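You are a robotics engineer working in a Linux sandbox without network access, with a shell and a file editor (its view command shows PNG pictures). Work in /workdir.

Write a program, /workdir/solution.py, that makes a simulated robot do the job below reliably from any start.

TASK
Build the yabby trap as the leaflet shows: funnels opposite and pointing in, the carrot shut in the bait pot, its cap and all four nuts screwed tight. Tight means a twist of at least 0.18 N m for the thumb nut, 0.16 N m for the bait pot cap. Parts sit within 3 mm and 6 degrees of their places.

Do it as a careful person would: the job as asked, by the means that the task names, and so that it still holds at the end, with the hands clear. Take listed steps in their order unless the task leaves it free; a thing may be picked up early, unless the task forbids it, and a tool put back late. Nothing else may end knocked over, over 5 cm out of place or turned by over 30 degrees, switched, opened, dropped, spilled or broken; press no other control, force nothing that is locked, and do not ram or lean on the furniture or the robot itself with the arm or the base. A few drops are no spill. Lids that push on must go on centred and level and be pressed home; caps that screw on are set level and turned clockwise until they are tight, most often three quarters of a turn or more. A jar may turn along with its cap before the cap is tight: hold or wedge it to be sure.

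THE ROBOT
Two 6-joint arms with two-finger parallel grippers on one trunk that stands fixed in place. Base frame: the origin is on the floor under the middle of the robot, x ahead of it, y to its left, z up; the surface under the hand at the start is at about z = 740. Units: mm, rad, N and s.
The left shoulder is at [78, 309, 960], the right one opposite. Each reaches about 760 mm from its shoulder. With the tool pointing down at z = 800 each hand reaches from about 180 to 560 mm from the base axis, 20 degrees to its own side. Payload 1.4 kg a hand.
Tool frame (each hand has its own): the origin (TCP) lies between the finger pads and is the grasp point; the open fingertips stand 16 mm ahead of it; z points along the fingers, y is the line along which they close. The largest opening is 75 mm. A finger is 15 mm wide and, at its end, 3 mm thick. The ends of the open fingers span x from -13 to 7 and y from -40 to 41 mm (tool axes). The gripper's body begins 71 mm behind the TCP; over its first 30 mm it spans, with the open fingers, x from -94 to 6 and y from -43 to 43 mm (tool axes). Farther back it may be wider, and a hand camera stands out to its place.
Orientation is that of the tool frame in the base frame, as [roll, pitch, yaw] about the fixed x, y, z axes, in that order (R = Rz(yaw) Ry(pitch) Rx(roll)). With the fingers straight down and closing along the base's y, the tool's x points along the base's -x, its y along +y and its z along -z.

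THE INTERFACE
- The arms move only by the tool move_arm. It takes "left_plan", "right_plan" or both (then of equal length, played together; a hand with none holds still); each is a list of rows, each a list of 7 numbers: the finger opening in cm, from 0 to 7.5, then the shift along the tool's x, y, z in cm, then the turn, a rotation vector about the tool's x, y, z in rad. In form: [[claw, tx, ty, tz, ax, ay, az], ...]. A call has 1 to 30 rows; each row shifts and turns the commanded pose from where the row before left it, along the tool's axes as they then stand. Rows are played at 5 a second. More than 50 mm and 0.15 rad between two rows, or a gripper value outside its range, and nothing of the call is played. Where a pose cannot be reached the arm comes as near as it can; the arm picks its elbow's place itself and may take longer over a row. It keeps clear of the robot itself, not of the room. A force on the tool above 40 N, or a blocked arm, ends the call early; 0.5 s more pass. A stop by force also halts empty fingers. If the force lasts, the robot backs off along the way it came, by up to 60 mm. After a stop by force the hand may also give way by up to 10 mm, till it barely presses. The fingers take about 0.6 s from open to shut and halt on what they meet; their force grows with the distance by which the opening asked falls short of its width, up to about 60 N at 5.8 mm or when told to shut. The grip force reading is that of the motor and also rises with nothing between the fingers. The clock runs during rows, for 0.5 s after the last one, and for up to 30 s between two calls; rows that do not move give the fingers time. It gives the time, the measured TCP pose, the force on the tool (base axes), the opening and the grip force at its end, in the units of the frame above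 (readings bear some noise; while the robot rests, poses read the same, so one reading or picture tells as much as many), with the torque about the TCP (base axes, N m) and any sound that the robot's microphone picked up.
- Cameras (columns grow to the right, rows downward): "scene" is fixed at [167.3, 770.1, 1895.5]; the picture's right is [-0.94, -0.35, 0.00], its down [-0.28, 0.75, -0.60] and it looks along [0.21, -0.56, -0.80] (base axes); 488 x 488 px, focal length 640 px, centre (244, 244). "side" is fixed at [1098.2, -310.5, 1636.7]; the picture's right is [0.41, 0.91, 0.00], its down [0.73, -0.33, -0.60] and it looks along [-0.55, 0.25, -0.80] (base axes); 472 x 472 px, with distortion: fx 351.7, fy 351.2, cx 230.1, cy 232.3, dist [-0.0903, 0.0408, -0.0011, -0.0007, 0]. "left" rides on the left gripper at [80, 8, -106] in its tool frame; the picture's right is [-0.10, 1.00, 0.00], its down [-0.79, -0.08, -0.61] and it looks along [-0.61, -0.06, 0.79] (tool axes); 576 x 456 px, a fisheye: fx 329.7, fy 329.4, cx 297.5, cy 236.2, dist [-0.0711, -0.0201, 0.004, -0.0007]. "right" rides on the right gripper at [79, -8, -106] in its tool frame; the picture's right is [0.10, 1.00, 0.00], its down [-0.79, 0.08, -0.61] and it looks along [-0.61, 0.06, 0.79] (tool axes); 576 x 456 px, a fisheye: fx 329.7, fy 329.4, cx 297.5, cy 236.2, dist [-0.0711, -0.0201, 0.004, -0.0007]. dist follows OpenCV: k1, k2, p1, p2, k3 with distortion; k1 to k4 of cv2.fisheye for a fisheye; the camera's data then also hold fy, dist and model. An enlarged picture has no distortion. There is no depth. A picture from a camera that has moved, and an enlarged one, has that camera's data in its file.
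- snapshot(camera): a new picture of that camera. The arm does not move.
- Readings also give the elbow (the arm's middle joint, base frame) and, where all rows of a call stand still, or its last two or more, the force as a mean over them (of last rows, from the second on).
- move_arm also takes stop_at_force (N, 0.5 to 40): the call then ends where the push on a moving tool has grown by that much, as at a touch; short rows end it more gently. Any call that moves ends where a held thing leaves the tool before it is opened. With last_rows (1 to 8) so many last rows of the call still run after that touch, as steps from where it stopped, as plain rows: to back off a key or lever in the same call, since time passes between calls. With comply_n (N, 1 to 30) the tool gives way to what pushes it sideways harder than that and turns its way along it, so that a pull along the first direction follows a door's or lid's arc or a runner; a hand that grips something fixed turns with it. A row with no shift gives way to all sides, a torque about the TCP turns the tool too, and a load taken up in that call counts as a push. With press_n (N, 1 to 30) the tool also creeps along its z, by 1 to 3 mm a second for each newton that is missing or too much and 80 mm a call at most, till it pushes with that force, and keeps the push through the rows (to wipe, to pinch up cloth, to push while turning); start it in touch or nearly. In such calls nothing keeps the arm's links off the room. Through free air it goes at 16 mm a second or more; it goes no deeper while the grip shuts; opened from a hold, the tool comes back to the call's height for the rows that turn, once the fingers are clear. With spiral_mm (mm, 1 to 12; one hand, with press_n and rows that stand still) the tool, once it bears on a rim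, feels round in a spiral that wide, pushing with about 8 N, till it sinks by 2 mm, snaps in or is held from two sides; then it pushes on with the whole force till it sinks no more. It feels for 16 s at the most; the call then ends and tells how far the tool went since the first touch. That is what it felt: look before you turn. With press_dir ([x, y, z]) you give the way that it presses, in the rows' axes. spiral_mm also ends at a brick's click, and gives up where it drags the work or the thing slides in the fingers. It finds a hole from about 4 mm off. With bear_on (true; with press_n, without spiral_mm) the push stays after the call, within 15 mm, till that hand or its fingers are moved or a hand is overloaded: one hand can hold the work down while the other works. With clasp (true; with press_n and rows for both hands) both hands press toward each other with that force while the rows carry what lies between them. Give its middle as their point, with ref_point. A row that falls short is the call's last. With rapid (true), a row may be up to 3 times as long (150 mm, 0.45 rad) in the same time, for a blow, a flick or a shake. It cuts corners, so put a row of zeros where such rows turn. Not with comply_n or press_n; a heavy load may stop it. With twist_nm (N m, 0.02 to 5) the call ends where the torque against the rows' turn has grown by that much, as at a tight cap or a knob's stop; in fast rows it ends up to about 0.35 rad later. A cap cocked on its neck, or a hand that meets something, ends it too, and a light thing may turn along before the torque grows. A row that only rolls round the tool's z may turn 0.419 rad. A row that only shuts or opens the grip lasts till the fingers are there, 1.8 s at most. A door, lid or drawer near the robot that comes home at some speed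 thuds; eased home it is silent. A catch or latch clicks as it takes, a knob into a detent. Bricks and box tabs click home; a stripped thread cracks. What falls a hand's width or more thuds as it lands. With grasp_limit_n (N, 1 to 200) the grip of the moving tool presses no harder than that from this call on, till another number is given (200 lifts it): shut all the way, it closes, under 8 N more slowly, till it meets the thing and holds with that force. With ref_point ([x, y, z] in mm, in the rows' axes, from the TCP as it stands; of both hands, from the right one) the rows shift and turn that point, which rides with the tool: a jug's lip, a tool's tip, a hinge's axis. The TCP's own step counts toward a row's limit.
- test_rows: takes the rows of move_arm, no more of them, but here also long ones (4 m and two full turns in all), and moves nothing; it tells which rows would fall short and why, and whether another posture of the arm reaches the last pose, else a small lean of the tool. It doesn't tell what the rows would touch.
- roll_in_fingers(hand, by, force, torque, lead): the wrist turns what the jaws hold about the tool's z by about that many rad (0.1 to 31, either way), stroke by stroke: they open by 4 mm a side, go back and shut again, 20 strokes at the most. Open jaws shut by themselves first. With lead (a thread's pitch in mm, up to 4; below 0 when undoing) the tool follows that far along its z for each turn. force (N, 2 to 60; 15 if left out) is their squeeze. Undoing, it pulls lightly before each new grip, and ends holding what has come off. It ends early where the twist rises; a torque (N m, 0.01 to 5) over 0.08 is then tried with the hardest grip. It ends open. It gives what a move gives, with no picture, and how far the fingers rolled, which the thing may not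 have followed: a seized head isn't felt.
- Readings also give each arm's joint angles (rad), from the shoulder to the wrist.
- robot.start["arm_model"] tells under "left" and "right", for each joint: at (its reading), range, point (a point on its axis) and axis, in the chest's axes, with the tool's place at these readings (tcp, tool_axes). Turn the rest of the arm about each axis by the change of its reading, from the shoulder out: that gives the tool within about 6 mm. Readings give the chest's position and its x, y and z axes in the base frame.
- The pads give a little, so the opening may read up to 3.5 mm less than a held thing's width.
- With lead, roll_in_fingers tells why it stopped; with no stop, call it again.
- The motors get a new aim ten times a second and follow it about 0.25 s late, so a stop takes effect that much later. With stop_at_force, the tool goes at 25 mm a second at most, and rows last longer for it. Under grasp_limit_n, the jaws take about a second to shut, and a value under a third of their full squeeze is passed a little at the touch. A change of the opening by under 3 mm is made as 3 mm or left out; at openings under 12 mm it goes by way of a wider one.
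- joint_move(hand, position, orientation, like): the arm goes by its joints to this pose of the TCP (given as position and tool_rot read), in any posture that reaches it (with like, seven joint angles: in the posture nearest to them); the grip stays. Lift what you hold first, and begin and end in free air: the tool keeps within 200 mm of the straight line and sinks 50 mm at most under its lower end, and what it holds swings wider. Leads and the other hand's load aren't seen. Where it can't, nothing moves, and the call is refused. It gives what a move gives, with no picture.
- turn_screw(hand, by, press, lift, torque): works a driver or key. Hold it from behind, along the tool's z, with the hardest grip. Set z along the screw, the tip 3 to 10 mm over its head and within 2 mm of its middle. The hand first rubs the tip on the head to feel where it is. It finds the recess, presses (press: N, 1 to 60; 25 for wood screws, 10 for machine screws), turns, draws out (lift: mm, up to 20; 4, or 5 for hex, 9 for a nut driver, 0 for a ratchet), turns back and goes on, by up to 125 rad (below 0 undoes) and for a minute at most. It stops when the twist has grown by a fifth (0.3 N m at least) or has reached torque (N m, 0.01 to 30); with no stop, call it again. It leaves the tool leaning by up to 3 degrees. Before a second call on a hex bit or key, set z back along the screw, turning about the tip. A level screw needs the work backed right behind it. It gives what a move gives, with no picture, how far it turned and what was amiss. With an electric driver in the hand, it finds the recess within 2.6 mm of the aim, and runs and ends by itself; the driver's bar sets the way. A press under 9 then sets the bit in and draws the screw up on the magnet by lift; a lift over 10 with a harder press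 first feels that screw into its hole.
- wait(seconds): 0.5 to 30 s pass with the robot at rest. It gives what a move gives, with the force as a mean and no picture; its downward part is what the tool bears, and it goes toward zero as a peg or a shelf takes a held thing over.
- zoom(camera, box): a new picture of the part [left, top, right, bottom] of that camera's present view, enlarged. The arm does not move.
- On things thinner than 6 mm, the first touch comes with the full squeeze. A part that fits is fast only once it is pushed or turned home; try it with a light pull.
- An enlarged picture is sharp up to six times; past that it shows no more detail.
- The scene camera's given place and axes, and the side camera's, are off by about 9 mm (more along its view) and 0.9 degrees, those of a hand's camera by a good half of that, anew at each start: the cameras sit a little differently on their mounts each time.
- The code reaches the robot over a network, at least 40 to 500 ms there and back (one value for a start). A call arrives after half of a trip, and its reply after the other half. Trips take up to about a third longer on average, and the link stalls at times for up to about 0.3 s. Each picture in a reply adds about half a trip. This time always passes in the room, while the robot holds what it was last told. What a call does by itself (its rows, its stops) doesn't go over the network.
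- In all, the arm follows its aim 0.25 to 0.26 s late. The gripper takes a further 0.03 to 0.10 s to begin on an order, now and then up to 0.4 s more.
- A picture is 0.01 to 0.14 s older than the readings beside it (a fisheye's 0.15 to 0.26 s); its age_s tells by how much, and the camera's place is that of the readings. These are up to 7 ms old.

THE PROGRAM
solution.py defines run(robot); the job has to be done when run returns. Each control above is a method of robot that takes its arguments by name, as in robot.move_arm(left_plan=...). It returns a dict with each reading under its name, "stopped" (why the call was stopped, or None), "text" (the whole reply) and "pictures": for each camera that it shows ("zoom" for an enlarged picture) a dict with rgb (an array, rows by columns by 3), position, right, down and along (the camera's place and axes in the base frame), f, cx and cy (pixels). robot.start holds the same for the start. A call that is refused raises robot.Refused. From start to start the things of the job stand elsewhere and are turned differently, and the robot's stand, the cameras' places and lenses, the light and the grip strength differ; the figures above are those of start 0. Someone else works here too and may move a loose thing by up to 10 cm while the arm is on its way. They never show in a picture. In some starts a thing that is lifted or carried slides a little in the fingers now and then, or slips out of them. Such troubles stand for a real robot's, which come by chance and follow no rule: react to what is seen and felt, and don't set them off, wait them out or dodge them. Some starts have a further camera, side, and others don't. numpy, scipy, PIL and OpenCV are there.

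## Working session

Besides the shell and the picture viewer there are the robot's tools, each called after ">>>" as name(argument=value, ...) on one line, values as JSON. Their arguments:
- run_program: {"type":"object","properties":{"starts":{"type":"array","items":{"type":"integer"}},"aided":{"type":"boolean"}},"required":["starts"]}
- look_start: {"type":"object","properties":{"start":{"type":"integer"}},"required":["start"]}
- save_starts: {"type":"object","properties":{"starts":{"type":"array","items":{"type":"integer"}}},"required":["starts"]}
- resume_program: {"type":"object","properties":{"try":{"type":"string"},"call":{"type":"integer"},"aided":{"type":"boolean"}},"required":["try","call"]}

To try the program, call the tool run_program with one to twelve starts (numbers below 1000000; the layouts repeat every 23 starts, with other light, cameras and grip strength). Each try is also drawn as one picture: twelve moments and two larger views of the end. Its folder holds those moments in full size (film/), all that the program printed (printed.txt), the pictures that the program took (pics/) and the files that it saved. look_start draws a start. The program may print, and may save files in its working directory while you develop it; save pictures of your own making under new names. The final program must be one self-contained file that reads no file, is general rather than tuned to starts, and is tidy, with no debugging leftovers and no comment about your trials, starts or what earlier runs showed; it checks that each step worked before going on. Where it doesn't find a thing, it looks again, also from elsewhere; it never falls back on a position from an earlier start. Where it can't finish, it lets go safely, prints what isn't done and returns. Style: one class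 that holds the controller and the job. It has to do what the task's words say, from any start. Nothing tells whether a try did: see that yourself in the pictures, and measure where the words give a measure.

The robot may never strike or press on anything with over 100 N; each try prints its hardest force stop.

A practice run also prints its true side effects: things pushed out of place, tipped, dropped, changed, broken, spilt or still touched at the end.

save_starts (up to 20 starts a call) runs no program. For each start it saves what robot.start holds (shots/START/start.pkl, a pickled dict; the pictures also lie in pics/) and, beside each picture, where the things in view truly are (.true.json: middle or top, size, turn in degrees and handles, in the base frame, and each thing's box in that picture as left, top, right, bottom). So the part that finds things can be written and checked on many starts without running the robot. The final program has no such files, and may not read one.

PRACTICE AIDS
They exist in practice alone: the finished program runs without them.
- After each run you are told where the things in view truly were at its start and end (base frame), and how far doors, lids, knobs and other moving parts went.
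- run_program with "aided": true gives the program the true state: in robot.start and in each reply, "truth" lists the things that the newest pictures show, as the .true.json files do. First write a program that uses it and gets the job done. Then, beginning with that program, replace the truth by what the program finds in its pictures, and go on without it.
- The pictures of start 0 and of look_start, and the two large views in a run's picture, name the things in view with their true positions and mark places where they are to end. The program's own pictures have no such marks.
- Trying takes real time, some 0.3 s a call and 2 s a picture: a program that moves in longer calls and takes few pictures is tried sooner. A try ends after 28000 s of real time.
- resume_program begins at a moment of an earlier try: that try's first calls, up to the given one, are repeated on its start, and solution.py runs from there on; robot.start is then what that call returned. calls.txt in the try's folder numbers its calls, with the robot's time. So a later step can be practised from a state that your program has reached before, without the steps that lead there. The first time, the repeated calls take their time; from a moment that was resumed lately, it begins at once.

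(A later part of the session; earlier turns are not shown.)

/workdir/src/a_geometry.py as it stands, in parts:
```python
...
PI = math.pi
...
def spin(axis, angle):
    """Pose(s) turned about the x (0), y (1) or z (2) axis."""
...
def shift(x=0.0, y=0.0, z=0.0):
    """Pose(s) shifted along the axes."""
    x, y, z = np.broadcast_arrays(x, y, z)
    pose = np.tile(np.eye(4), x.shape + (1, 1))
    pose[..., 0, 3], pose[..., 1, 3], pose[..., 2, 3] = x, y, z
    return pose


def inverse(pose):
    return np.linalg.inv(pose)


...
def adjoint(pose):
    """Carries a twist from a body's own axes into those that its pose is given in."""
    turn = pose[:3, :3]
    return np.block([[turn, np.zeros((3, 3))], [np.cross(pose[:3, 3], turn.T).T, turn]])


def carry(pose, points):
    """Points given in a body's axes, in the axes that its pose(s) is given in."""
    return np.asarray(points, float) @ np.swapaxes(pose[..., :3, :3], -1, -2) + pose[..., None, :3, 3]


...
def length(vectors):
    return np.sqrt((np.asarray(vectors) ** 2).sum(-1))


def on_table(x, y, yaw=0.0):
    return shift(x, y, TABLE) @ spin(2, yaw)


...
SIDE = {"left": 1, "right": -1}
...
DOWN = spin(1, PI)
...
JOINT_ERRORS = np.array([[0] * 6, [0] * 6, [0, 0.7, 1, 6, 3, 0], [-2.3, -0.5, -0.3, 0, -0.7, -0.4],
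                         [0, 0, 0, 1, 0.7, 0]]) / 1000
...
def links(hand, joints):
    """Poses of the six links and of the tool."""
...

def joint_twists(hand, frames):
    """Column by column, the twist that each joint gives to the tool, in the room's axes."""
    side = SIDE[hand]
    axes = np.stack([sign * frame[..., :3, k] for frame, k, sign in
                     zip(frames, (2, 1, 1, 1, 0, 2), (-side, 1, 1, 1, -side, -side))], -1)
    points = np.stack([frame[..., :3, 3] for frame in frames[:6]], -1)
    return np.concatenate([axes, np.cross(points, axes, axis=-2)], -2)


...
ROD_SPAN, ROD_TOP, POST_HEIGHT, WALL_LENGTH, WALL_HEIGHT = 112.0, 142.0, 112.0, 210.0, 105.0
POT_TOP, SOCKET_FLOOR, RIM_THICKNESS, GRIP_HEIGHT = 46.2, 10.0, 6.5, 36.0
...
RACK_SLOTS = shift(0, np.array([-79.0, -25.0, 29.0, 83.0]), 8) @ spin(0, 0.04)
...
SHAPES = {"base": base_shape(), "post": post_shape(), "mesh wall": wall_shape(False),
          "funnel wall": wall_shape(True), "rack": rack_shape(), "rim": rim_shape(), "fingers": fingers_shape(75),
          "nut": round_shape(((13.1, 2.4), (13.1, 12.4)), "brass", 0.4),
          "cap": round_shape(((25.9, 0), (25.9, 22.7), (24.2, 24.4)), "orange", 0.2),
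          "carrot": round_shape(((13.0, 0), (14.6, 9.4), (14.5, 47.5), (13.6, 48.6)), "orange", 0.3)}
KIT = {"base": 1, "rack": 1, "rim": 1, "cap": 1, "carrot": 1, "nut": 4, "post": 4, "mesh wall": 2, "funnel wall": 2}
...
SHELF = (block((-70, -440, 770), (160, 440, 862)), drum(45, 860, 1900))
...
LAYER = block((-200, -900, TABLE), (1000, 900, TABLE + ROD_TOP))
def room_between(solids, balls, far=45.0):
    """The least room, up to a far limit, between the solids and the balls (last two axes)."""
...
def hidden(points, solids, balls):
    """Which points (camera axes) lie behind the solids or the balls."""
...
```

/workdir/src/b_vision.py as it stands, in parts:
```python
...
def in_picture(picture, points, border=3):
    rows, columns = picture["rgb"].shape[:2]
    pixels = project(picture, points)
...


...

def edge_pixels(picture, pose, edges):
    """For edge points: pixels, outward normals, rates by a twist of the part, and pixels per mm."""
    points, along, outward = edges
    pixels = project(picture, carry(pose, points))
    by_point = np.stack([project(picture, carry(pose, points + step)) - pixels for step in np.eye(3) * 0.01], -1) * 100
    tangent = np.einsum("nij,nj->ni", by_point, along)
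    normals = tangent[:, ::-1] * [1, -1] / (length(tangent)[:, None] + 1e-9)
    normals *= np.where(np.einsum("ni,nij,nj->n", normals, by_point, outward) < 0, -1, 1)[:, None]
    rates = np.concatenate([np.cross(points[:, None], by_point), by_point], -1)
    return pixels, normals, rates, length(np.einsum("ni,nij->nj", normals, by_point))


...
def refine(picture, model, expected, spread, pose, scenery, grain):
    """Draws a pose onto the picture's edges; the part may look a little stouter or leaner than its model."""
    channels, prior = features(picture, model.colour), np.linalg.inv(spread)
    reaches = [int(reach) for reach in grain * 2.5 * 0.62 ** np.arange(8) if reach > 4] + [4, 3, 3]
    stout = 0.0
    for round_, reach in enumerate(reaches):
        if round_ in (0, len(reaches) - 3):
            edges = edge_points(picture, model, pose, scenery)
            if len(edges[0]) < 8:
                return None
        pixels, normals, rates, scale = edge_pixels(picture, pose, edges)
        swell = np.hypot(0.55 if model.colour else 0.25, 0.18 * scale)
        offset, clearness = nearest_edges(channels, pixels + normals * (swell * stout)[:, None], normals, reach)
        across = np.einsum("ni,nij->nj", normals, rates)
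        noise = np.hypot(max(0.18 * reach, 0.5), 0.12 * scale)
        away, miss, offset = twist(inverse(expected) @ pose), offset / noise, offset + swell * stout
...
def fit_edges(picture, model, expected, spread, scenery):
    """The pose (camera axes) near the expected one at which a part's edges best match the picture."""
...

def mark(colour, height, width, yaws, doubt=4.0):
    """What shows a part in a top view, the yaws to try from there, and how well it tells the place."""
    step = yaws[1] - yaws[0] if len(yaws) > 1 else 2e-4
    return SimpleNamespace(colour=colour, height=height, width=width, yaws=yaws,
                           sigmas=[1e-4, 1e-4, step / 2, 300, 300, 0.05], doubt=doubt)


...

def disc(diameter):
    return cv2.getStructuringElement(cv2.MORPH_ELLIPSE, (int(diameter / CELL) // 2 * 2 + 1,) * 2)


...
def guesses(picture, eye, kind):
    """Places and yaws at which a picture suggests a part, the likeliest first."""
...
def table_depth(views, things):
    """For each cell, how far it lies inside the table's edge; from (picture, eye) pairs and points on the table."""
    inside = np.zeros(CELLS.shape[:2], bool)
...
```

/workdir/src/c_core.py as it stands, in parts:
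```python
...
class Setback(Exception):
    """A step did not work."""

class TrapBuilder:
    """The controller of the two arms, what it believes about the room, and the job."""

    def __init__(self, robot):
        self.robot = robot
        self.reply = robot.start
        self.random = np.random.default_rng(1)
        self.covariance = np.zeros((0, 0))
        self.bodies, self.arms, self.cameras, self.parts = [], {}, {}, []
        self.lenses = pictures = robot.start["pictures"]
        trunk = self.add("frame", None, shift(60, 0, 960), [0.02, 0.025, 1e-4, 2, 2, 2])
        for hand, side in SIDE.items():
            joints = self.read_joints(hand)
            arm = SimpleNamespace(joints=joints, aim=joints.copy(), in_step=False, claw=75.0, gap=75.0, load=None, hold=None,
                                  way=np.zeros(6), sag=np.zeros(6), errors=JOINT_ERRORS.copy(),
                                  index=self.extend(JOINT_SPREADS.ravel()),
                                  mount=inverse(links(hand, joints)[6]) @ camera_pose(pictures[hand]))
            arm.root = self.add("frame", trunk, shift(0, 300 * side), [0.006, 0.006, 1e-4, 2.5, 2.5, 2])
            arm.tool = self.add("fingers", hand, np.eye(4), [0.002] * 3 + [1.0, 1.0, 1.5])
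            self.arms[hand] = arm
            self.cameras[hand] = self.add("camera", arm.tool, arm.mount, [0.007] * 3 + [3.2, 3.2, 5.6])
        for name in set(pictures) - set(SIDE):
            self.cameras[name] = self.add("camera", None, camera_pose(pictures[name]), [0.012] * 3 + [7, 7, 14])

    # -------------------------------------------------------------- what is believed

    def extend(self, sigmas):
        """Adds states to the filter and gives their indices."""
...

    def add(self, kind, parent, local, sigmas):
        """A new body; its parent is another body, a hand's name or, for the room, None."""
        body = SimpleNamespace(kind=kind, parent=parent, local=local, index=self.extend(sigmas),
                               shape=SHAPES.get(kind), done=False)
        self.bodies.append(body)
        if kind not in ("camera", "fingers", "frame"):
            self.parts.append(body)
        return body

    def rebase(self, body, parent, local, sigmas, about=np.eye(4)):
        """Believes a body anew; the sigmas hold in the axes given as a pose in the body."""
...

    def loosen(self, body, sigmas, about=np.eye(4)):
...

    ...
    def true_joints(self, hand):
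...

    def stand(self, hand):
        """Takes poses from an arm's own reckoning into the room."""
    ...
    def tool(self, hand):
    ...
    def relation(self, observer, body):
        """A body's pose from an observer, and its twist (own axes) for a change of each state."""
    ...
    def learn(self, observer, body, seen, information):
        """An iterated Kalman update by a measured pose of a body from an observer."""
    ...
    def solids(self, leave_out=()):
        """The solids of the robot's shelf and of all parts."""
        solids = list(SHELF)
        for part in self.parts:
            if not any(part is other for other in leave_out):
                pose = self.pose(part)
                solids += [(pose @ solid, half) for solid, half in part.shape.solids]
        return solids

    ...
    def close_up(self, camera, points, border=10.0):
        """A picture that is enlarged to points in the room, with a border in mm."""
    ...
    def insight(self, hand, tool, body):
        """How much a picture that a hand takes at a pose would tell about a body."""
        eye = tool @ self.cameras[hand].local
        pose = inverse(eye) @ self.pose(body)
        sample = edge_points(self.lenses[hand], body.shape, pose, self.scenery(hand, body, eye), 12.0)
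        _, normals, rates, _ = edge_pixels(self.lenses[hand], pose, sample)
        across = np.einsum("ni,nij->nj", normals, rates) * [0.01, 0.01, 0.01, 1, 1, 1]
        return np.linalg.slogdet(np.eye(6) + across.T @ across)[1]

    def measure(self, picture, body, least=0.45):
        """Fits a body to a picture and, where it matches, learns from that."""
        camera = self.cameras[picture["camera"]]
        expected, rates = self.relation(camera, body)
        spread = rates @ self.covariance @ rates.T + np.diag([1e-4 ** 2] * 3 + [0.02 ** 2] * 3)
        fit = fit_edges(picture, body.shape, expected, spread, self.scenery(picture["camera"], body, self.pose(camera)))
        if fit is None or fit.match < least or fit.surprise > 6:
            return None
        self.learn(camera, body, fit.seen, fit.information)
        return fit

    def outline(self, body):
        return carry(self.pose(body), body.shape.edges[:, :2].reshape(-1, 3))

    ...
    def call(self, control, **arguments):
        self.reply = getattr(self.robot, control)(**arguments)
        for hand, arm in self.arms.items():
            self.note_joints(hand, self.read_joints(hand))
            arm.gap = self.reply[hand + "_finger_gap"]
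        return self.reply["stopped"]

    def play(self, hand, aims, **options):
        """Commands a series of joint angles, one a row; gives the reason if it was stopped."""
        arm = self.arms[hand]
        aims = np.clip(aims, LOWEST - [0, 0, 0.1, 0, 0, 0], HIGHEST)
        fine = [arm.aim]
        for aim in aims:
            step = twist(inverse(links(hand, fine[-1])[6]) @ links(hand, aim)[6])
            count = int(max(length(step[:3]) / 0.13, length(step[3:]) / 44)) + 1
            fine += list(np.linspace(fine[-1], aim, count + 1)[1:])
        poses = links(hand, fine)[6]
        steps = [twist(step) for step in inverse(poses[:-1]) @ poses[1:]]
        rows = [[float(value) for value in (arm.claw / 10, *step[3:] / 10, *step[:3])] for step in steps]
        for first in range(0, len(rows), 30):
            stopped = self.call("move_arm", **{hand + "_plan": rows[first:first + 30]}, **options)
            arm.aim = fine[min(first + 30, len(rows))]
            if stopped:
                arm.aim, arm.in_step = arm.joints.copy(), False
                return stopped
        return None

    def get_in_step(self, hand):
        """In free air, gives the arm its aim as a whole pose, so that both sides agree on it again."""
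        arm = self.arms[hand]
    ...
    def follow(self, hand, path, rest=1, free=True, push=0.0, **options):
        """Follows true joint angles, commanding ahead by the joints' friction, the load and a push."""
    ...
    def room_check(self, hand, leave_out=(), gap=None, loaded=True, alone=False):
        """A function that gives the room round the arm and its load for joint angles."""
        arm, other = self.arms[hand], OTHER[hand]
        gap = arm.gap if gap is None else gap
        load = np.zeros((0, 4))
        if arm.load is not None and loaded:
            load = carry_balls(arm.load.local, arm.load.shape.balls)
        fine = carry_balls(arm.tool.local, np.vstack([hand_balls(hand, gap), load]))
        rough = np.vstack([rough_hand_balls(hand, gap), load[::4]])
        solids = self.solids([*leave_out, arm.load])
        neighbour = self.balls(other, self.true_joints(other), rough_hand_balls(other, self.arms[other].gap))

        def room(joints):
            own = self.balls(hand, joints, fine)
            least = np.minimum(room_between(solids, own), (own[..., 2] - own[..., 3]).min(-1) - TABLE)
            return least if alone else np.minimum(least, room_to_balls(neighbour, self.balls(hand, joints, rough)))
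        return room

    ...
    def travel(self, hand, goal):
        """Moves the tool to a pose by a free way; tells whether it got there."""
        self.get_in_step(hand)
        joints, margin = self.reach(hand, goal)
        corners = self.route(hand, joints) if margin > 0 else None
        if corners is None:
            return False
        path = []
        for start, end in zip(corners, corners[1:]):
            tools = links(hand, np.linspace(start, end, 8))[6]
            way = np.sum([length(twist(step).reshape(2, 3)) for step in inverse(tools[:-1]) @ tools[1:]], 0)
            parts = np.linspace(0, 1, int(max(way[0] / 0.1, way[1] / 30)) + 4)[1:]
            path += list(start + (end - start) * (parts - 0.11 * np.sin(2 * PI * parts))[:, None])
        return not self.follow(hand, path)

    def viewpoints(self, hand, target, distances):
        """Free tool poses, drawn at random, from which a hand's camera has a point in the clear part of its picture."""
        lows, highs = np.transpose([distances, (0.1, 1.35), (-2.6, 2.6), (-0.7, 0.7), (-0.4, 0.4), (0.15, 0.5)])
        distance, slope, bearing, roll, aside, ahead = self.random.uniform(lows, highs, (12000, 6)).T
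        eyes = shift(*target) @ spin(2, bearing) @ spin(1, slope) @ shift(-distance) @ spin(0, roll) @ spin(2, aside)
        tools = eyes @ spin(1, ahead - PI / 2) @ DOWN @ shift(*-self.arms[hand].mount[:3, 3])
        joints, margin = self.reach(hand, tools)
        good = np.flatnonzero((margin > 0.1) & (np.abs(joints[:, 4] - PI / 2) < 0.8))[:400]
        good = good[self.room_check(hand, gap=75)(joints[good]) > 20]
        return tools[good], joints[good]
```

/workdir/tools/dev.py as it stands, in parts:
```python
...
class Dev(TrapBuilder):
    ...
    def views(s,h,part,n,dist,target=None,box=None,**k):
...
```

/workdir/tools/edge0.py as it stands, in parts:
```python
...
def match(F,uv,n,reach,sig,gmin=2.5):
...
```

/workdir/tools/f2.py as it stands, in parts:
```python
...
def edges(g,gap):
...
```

```bash
cd /workdir/src; python3 - <<'E'
s=open('c_core.py').read()
s=s.replace('''            arm = SimpleNamespace(joints=joints, aim=joints.copy(), in_step=False, claw=75.0, gap=75.0, load=None, hold=None,
                                  way=np.zeros(6), sag=np.zeros(6), errors=JOINT_ERRORS.copy(),
''','''            arm = SimpleNamespace(joints=joints, aim=joints.copy(), in_step=False, claw=75.0, gap=75.0, load=None,
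                                  hold=None, way=np.zeros(6), sag=np.zeros(6), errors=JOINT_ERRORS.copy(),
''')
s=s.replace('''[0.012] * 3 + [7, 7, 14])
''','''[0.012] * 3 + [7, 7, 14])
        self.parts = [self.add(kind, None, np.eye(4), np.ones(6)) for kind, count in KIT.items() for _ in range(count)]
        self.base, self.rack = self.parts[:2]
        self.views, self.table_depth, self.at_site = [], None, False
''')
s=s.replace("self.bodies, self.arms, self.cameras, self.parts = [], {}, {}, []","self.bodies, self.arms, self.cameras = [], {}, {}")
s=s.replace('''        body = SimpleNamespace(kind=kind, parent=parent, local=local, index=self.extend(sigmas),
                               shape=SHAPES.get(kind), done=False)
        self.bodies.append(body)
        if kind not in ("camera", "fingers", "frame"):
            self.parts.append(body)
        return body
''','''        self.bodies.append(Body(kind, parent, local, self.extend(sigmas)))
        return self.bodies[-1]
''')
s=s.replace('''class TrapBuilder:''','''class Body:
    """A part, a camera or a piece of the robot: its pose from its parent and its states in the filter."""

    def __init__(self, kind, parent, local, index):
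        self.kind, self.parent, self.local, self.index = kind, parent, local, index
        self.shape = SHAPES.get(kind)
        self.known = self.done = False
        self.seat = self.home = None


class TrapBuilder:''')
s=s.replace('''        """The solids of the robot's shelf and of all parts."""
        solids = list(SHELF)
        for part in self.parts:
            if not any(part is other for other in leave_out):
''','''        """The solids of the robot's shelf and of all parts whose places are known."""
        solids = list(SHELF)
        for part in self.parts:
            if part.known and part not in leave_out:
''')
s=s.replace("sample = edge_points","edges = edge_points").replace("pose, sample)","pose, edges)")
a=s.index('    def measure('); b=s.index('    def outline')
s=s[:a]+'''    def match(self, picture, body):
        """Fits a body to a picture, near where it is believed to be."""
        camera = self.cameras[picture["camera"]]
        expected, rates = self.relation(camera, body)
        spread = rates @ self.covariance @ rates.T + np.diag([1e-4 ** 2] * 3 + [0.02 ** 2] * 3)
        return fit_edges(picture, body.shape, expected, spread, self.scenery(picture["camera"], body, self.pose(camera)))

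    def measure(self, picture, body, least=0.45):
        """Fits a body to a picture and, where it matches, learns from that."""
        fit = self.match(picture, body)
        if fit is None or fit.match < least or fit.surprise > 6:
            return False
        self.learn(self.cameras[picture["camera"]], body, fit.seen, fit.information)
        return True

    def track(self, picture, body, sigmas, about=np.eye(4)):
        """Measures a body that may have shifted by some sigmas or, failing that, by several times as much."""
        for factor, least in ((1, 0.5), (4, 0.5), (12, 0.55)):
            before = self.covariance.copy()
            self.loosen(body, np.multiply(sigmas, factor), about)
            if self.measure(picture, body, least):
                return True
            self.covariance = before
        return False

'''+s[b:]
s=s.replace('''            arm.gap = self.reply[hand + "_finger_gap"]
        return self.reply["stopped"]
''','''            arm.gap = self.reply[hand + "_finger_gap"]
        return self.reply["stopped"]

    def check_load(self, hand, stopped):
        arm = self.arms[hand]
        if arm.load is not None and (arm.gap < 0.4 * arm.hold.width or "left the tool" in (stopped or "")):
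            part, arm.load = arm.load, None
            raise self.lose(part, "slipped out of the fingers")

    def lose(self, part, how):
        """Forgets where a part is, save as a hint for the search; gives the setback to raise."""
        self.rebase(part, None, on_table(*self.pose(part)[:2, 3]), np.ones(6))
        part.known, part.seat = False, None
        return Setback(f"the {part.kind} {how}")
''')
s=s.replace('''            count = int(max(length(step[:3]) / 0.13, length(step[3:]) / 44)) + 1
''','''            count = int(max(length(step[:3]) / 0.13, length(step[3:]) / 44) / (3 if options.get("rapid") else 1)) + 1
''')
s=s.replace('''                arm.aim, arm.in_step = arm.joints.copy(), False
                return stopped
        return None
''','''                arm.aim, arm.in_step = arm.joints.copy(), False
            self.check_load(hand, stopped)
            if stopped:
                return stopped
        return None
''')
s=s.replace('''        solids = self.solids([*leave_out, arm.load])
''','''        solids = self.solids([*leave_out, arm.load]) + [LAYER] * any(not part.known for part in self.parts)
''')
s=s.replace('''        good = np.flatnonzero((margin > 0.1) & (np.abs(joints[:, 4] - PI / 2) < 0.8))[:400]
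''','''        good = np.flatnonzero((margin > 0.1) & (np.abs(joints[:, 4] - PI / 2) < 0.8) & (out_from(hand, tools) < 480))[:400]
''')
s=s.replace('''        return not self.follow(hand, path)
''','''        if self.follow(hand, path):
            raise Setback(f"the {hand} arm was stopped on its way")
        return True
''').replace('"""Moves the tool to a pose by a free way; tells whether it got there."""','"""Moves the tool to a pose by a free way; tells whether there is one."""')
open('c_core.py','w').write(s)
s=open('a_geometry.py').read()
s=s.replace('''def joint_twists(''','''def out_from(hand, pose):
    """How far pose(s) lie from the upright axis of a shoulder."""
    return length(pose[..., :2, 3] - [60, 300 * SIDE[hand]])


def joint_twists(''')
open('a_geometry.py','w').write(s)
E
cat > d_find.py <<'E'

    # -------------------------------------------------------------- finding the parts

    def missing(self, kind=None):
        return [part for part in self.parts if not part.known and kind in (None, part.kind)]

    def suppose(self, camera, part, x, y, yaw):
        """Believes a part to stand on the table, on the line of sight on which a camera has its mark."""
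        sign = MARKS[part.kind]
        self.rebase(part, None, on_table(x, y, yaw), sign.sigmas)
        pose = self.relation(self.cameras[camera], part)[0]
        sight = inverse(pose)[:3, 3] - [0, 0, sign.height]
        across = np.linalg.svd(sight[None])[2][1:] @ adjoint(shift(z=-sign.height))[3:]
        self.learn(self.cameras[camera], part, pose, across.T @ across / sign.doubt ** 2)

    def is_new(self, picture, part, place):
        """Whether a part at a place would be in plain view, and not be one of those known."""
        camera, mark_point = picture["camera"], carry(place, [(0, 0, MARKS[part.kind].height)])
        eye = self.pose(self.cameras[camera])
        points = carry(inverse(eye), np.vstack([mark_point, carry(place, part.shape.edges[:, 0])]))
        scenery = self.scenery(camera, part, eye)
        shown = in_picture(picture, points) & ~hidden(points, scenery.solids, scenery.balls)
        return (shown[0] and shown.mean() > 0.6 and room_between(self.solids(), np.c_[mark_point, 0]) > 11
                and all(length(self.pose(other)[:2, 3] - place[:2, 3]) > 30 for other in self.parts
                        if other.known and other.kind == part.kind))

    def confirm(self, camera, part, x, y, yaw):
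        """Tests a guess in an enlarged picture; a part that fits is known from then on."""
        hint, trials = part.local, []
        self.suppose(camera, part, x, y, yaw)
        picture = self.close_up(camera, self.outline(part), 3 * MARKS[part.kind].doubt + 8)
        for turn in MARKS[part.kind].yaws:
            self.suppose(camera, part, x, y, yaw + turn)
            fit = self.match(picture, part)
            if fit is not None:
                trials.append((fit.match - 0.006 * fit.surprise ** 2, turn, fit))
        merit, turn, fit = max(trials, default=(0, 0, None), key=lambda trial: trial[:2])
        if merit < MARKS[part.kind].least:
            part.local = hint
            return False
        self.suppose(camera, part, x, y, yaw + turn)
        self.learn(self.cameras[camera], part, fit.seen, fit.information)
        part.known = True
        return True

    def fill_rack(self):
        """Believes the walls to stand in the rack, the mesh walls first and the funnels facing away from them."""
        for wall, slot in zip([part for part in self.parts if "wall" in part.kind], RACK_SLOTS):
            self.rebase(wall, self.rack, slot, [0.015, 0.002, 0.006, 2, 1, 0.7])
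            wall.known, wall.home = True, slot

    def look(self, camera):
        """Takes a picture, gets the camera's bearings from the base, and tries what may be a missing part."""
        picture = self.picture(camera)
        if self.base.known:
            self.measure(picture, self.base, 0.55)
        for kind in MARKS:
            eye, rates = self.relation(None, self.cameras[camera])
            sure = np.trace(rates[:3] @ self.covariance @ rates[:3].T) < 0.016 ** 2
            if not self.missing(kind) or not (sure or kind == "base"):
                continue
            failures = 0
            for guess in guesses(picture, eye, kind):
                if self.missing(kind) and failures < 4 and self.is_new(picture, self.missing(kind)[0], on_table(*guess)):
                    failures += not self.confirm(camera, self.missing(kind)[0], *guess)
            if kind == "rack" and self.rack.known:
                self.fill_rack()
        if sure and self.table_depth is None:
            self.views.append((dict(picture, features={}), eye))

    def look_out(self, hand, bearing, pitch):
        """Looks over the table from high up, at a bearing from the shoulder that counts outward."""
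        side = SIDE[hand]
        pose = shift(60, 300 * side) @ spin(2, bearing * side) @ shift(130 + 280 * pitch, 0, 990 + 200 * pitch)
        if self.arms[hand].load is None:
            self.arms[hand].claw = 75.0
            if self.travel(hand, pose @ spin(1, -pitch) @ DOWN):
                self.look(hand)

    def look_from_outside(self):
        for camera in sorted(set(self.cameras) - set(SIDE)):
            self.look(camera)

    def search(self, kind=None):
        """Looks, from one place after another, until no part (of a kind) is missing."""
        for round_ in range(16):
            if not self.missing(kind):
                return
            hint = self.missing(kind)[0].local
            hands = sorted((hand for hand in SIDE if self.arms[hand].load is None), key=lambda hand: out_from(hand, hint))
            if round_ % 4 == 3 or not hands:
                self.look_from_outside()
            elif round_ % 4 < 2 and hint[2, 3]:
                hand = hands[0] if round_ < 8 else hands[-1]
                tools = self.viewpoints(hand, hint[:3, 3], (270, 420))[0]
                self.arms[hand].claw = 75.0
                if any(self.travel(hand, tool) for tool in tools[:4]):
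                    self.look(hand)
            else:
                for hand in hands:
                    self.look_out(hand, self.random.uniform(-0.8, 1.2), self.random.uniform(0.2, 0.6))
        if self.missing(kind):
            raise Setback(f"the {self.missing(kind)[0].kind} is nowhere to be seen")

    def calibrate(self, hand):
        """Looks at the base from postures that differ widely, to learn the errors of an arm."""
        joints = self.viewpoints(hand, carry(self.pose(self.base), [(0, 0, 40)])[0], (250, 450))[1]
        visited = [self.true_joints(hand)]
        for _ in range(2 if len(joints) else 0):
            visited.append(joints[np.argmax(length(joints[:, None] - visited).min(1))])
            if self.travel(hand, self.stand(hand) @ links(hand, visited[-1])[6] @ self.arms[hand].tool.local):
                self.look(hand)

    def survey(self):
        """Finds the parts and the table's edge, and calibrates the arms and cameras on the way."""
        for hand, arm in self.arms.items():
            self.measure(dict(self.lenses[hand], camera=hand), arm.tool)
            self.look_out(hand, 0.0, 0.4)
            self.look_out(hand, 0.7, 0.4)
        self.look_from_outside()
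        self.search("base")
        for hand in SIDE:
            self.look_out(hand, -0.7, 0.25)
            self.calibrate(hand)
            self.look_out(hand, 0.3, 0.3)
        self.search()
        self.table_depth = table_depth(self.views, np.array([self.pose(part)[:3, 3] for part in self.parts]))
        self.views = []
E
git mv d_handle.py e_handle.py 2>/dev/null || mv d_handle.py e_handle.py
python3 - <<'E'
s=open('/workdir/src/b_vision.py').read()
a=s.index('def mark('); b=s.index('def disc(')
s=s[:a]+'''def mark(colour, height, width, least, yaws=(0,), doubt=4.0):
    """What shows a part in a top view, the least match that proves it, the yaws to try and the doubt in mm."""
    step = yaws[1] - yaws[0] if len(yaws) > 1 else 2e-4
    return SimpleNamespace(colour=colour, height=height, width=width, least=least, yaws=yaws, doubt=doubt,
                           sigmas=[1e-4, 1e-4, step / 2, 300, 300, 0.05])


MARKS = {"base": mark("orange", 28, 43, 0.55, np.arange(-2.5, 3) * PI / 12, 6),
         "rack": mark("green", 62, 230, 0.4, np.arange(-2, 3) * 0.2, 18),
         "rim": mark("brass", GRIP_HEIGHT, 26, 0.55, np.arange(-1, 2) * 0.2, 7),
         "cap": mark("orange", 12, 52, 0.65), "carrot": mark("orange", 24, 29, 0.65), "nut": mark("brass", 7, 26, 0.6),
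         "post": mark(None, POST_HEIGHT, 22, 0.55, np.arange(3) * PI / 6)}


'''+s[b:]
open('/workdir/src/b_vision.py','w').write(s)
E
```

```text
(no output)
```

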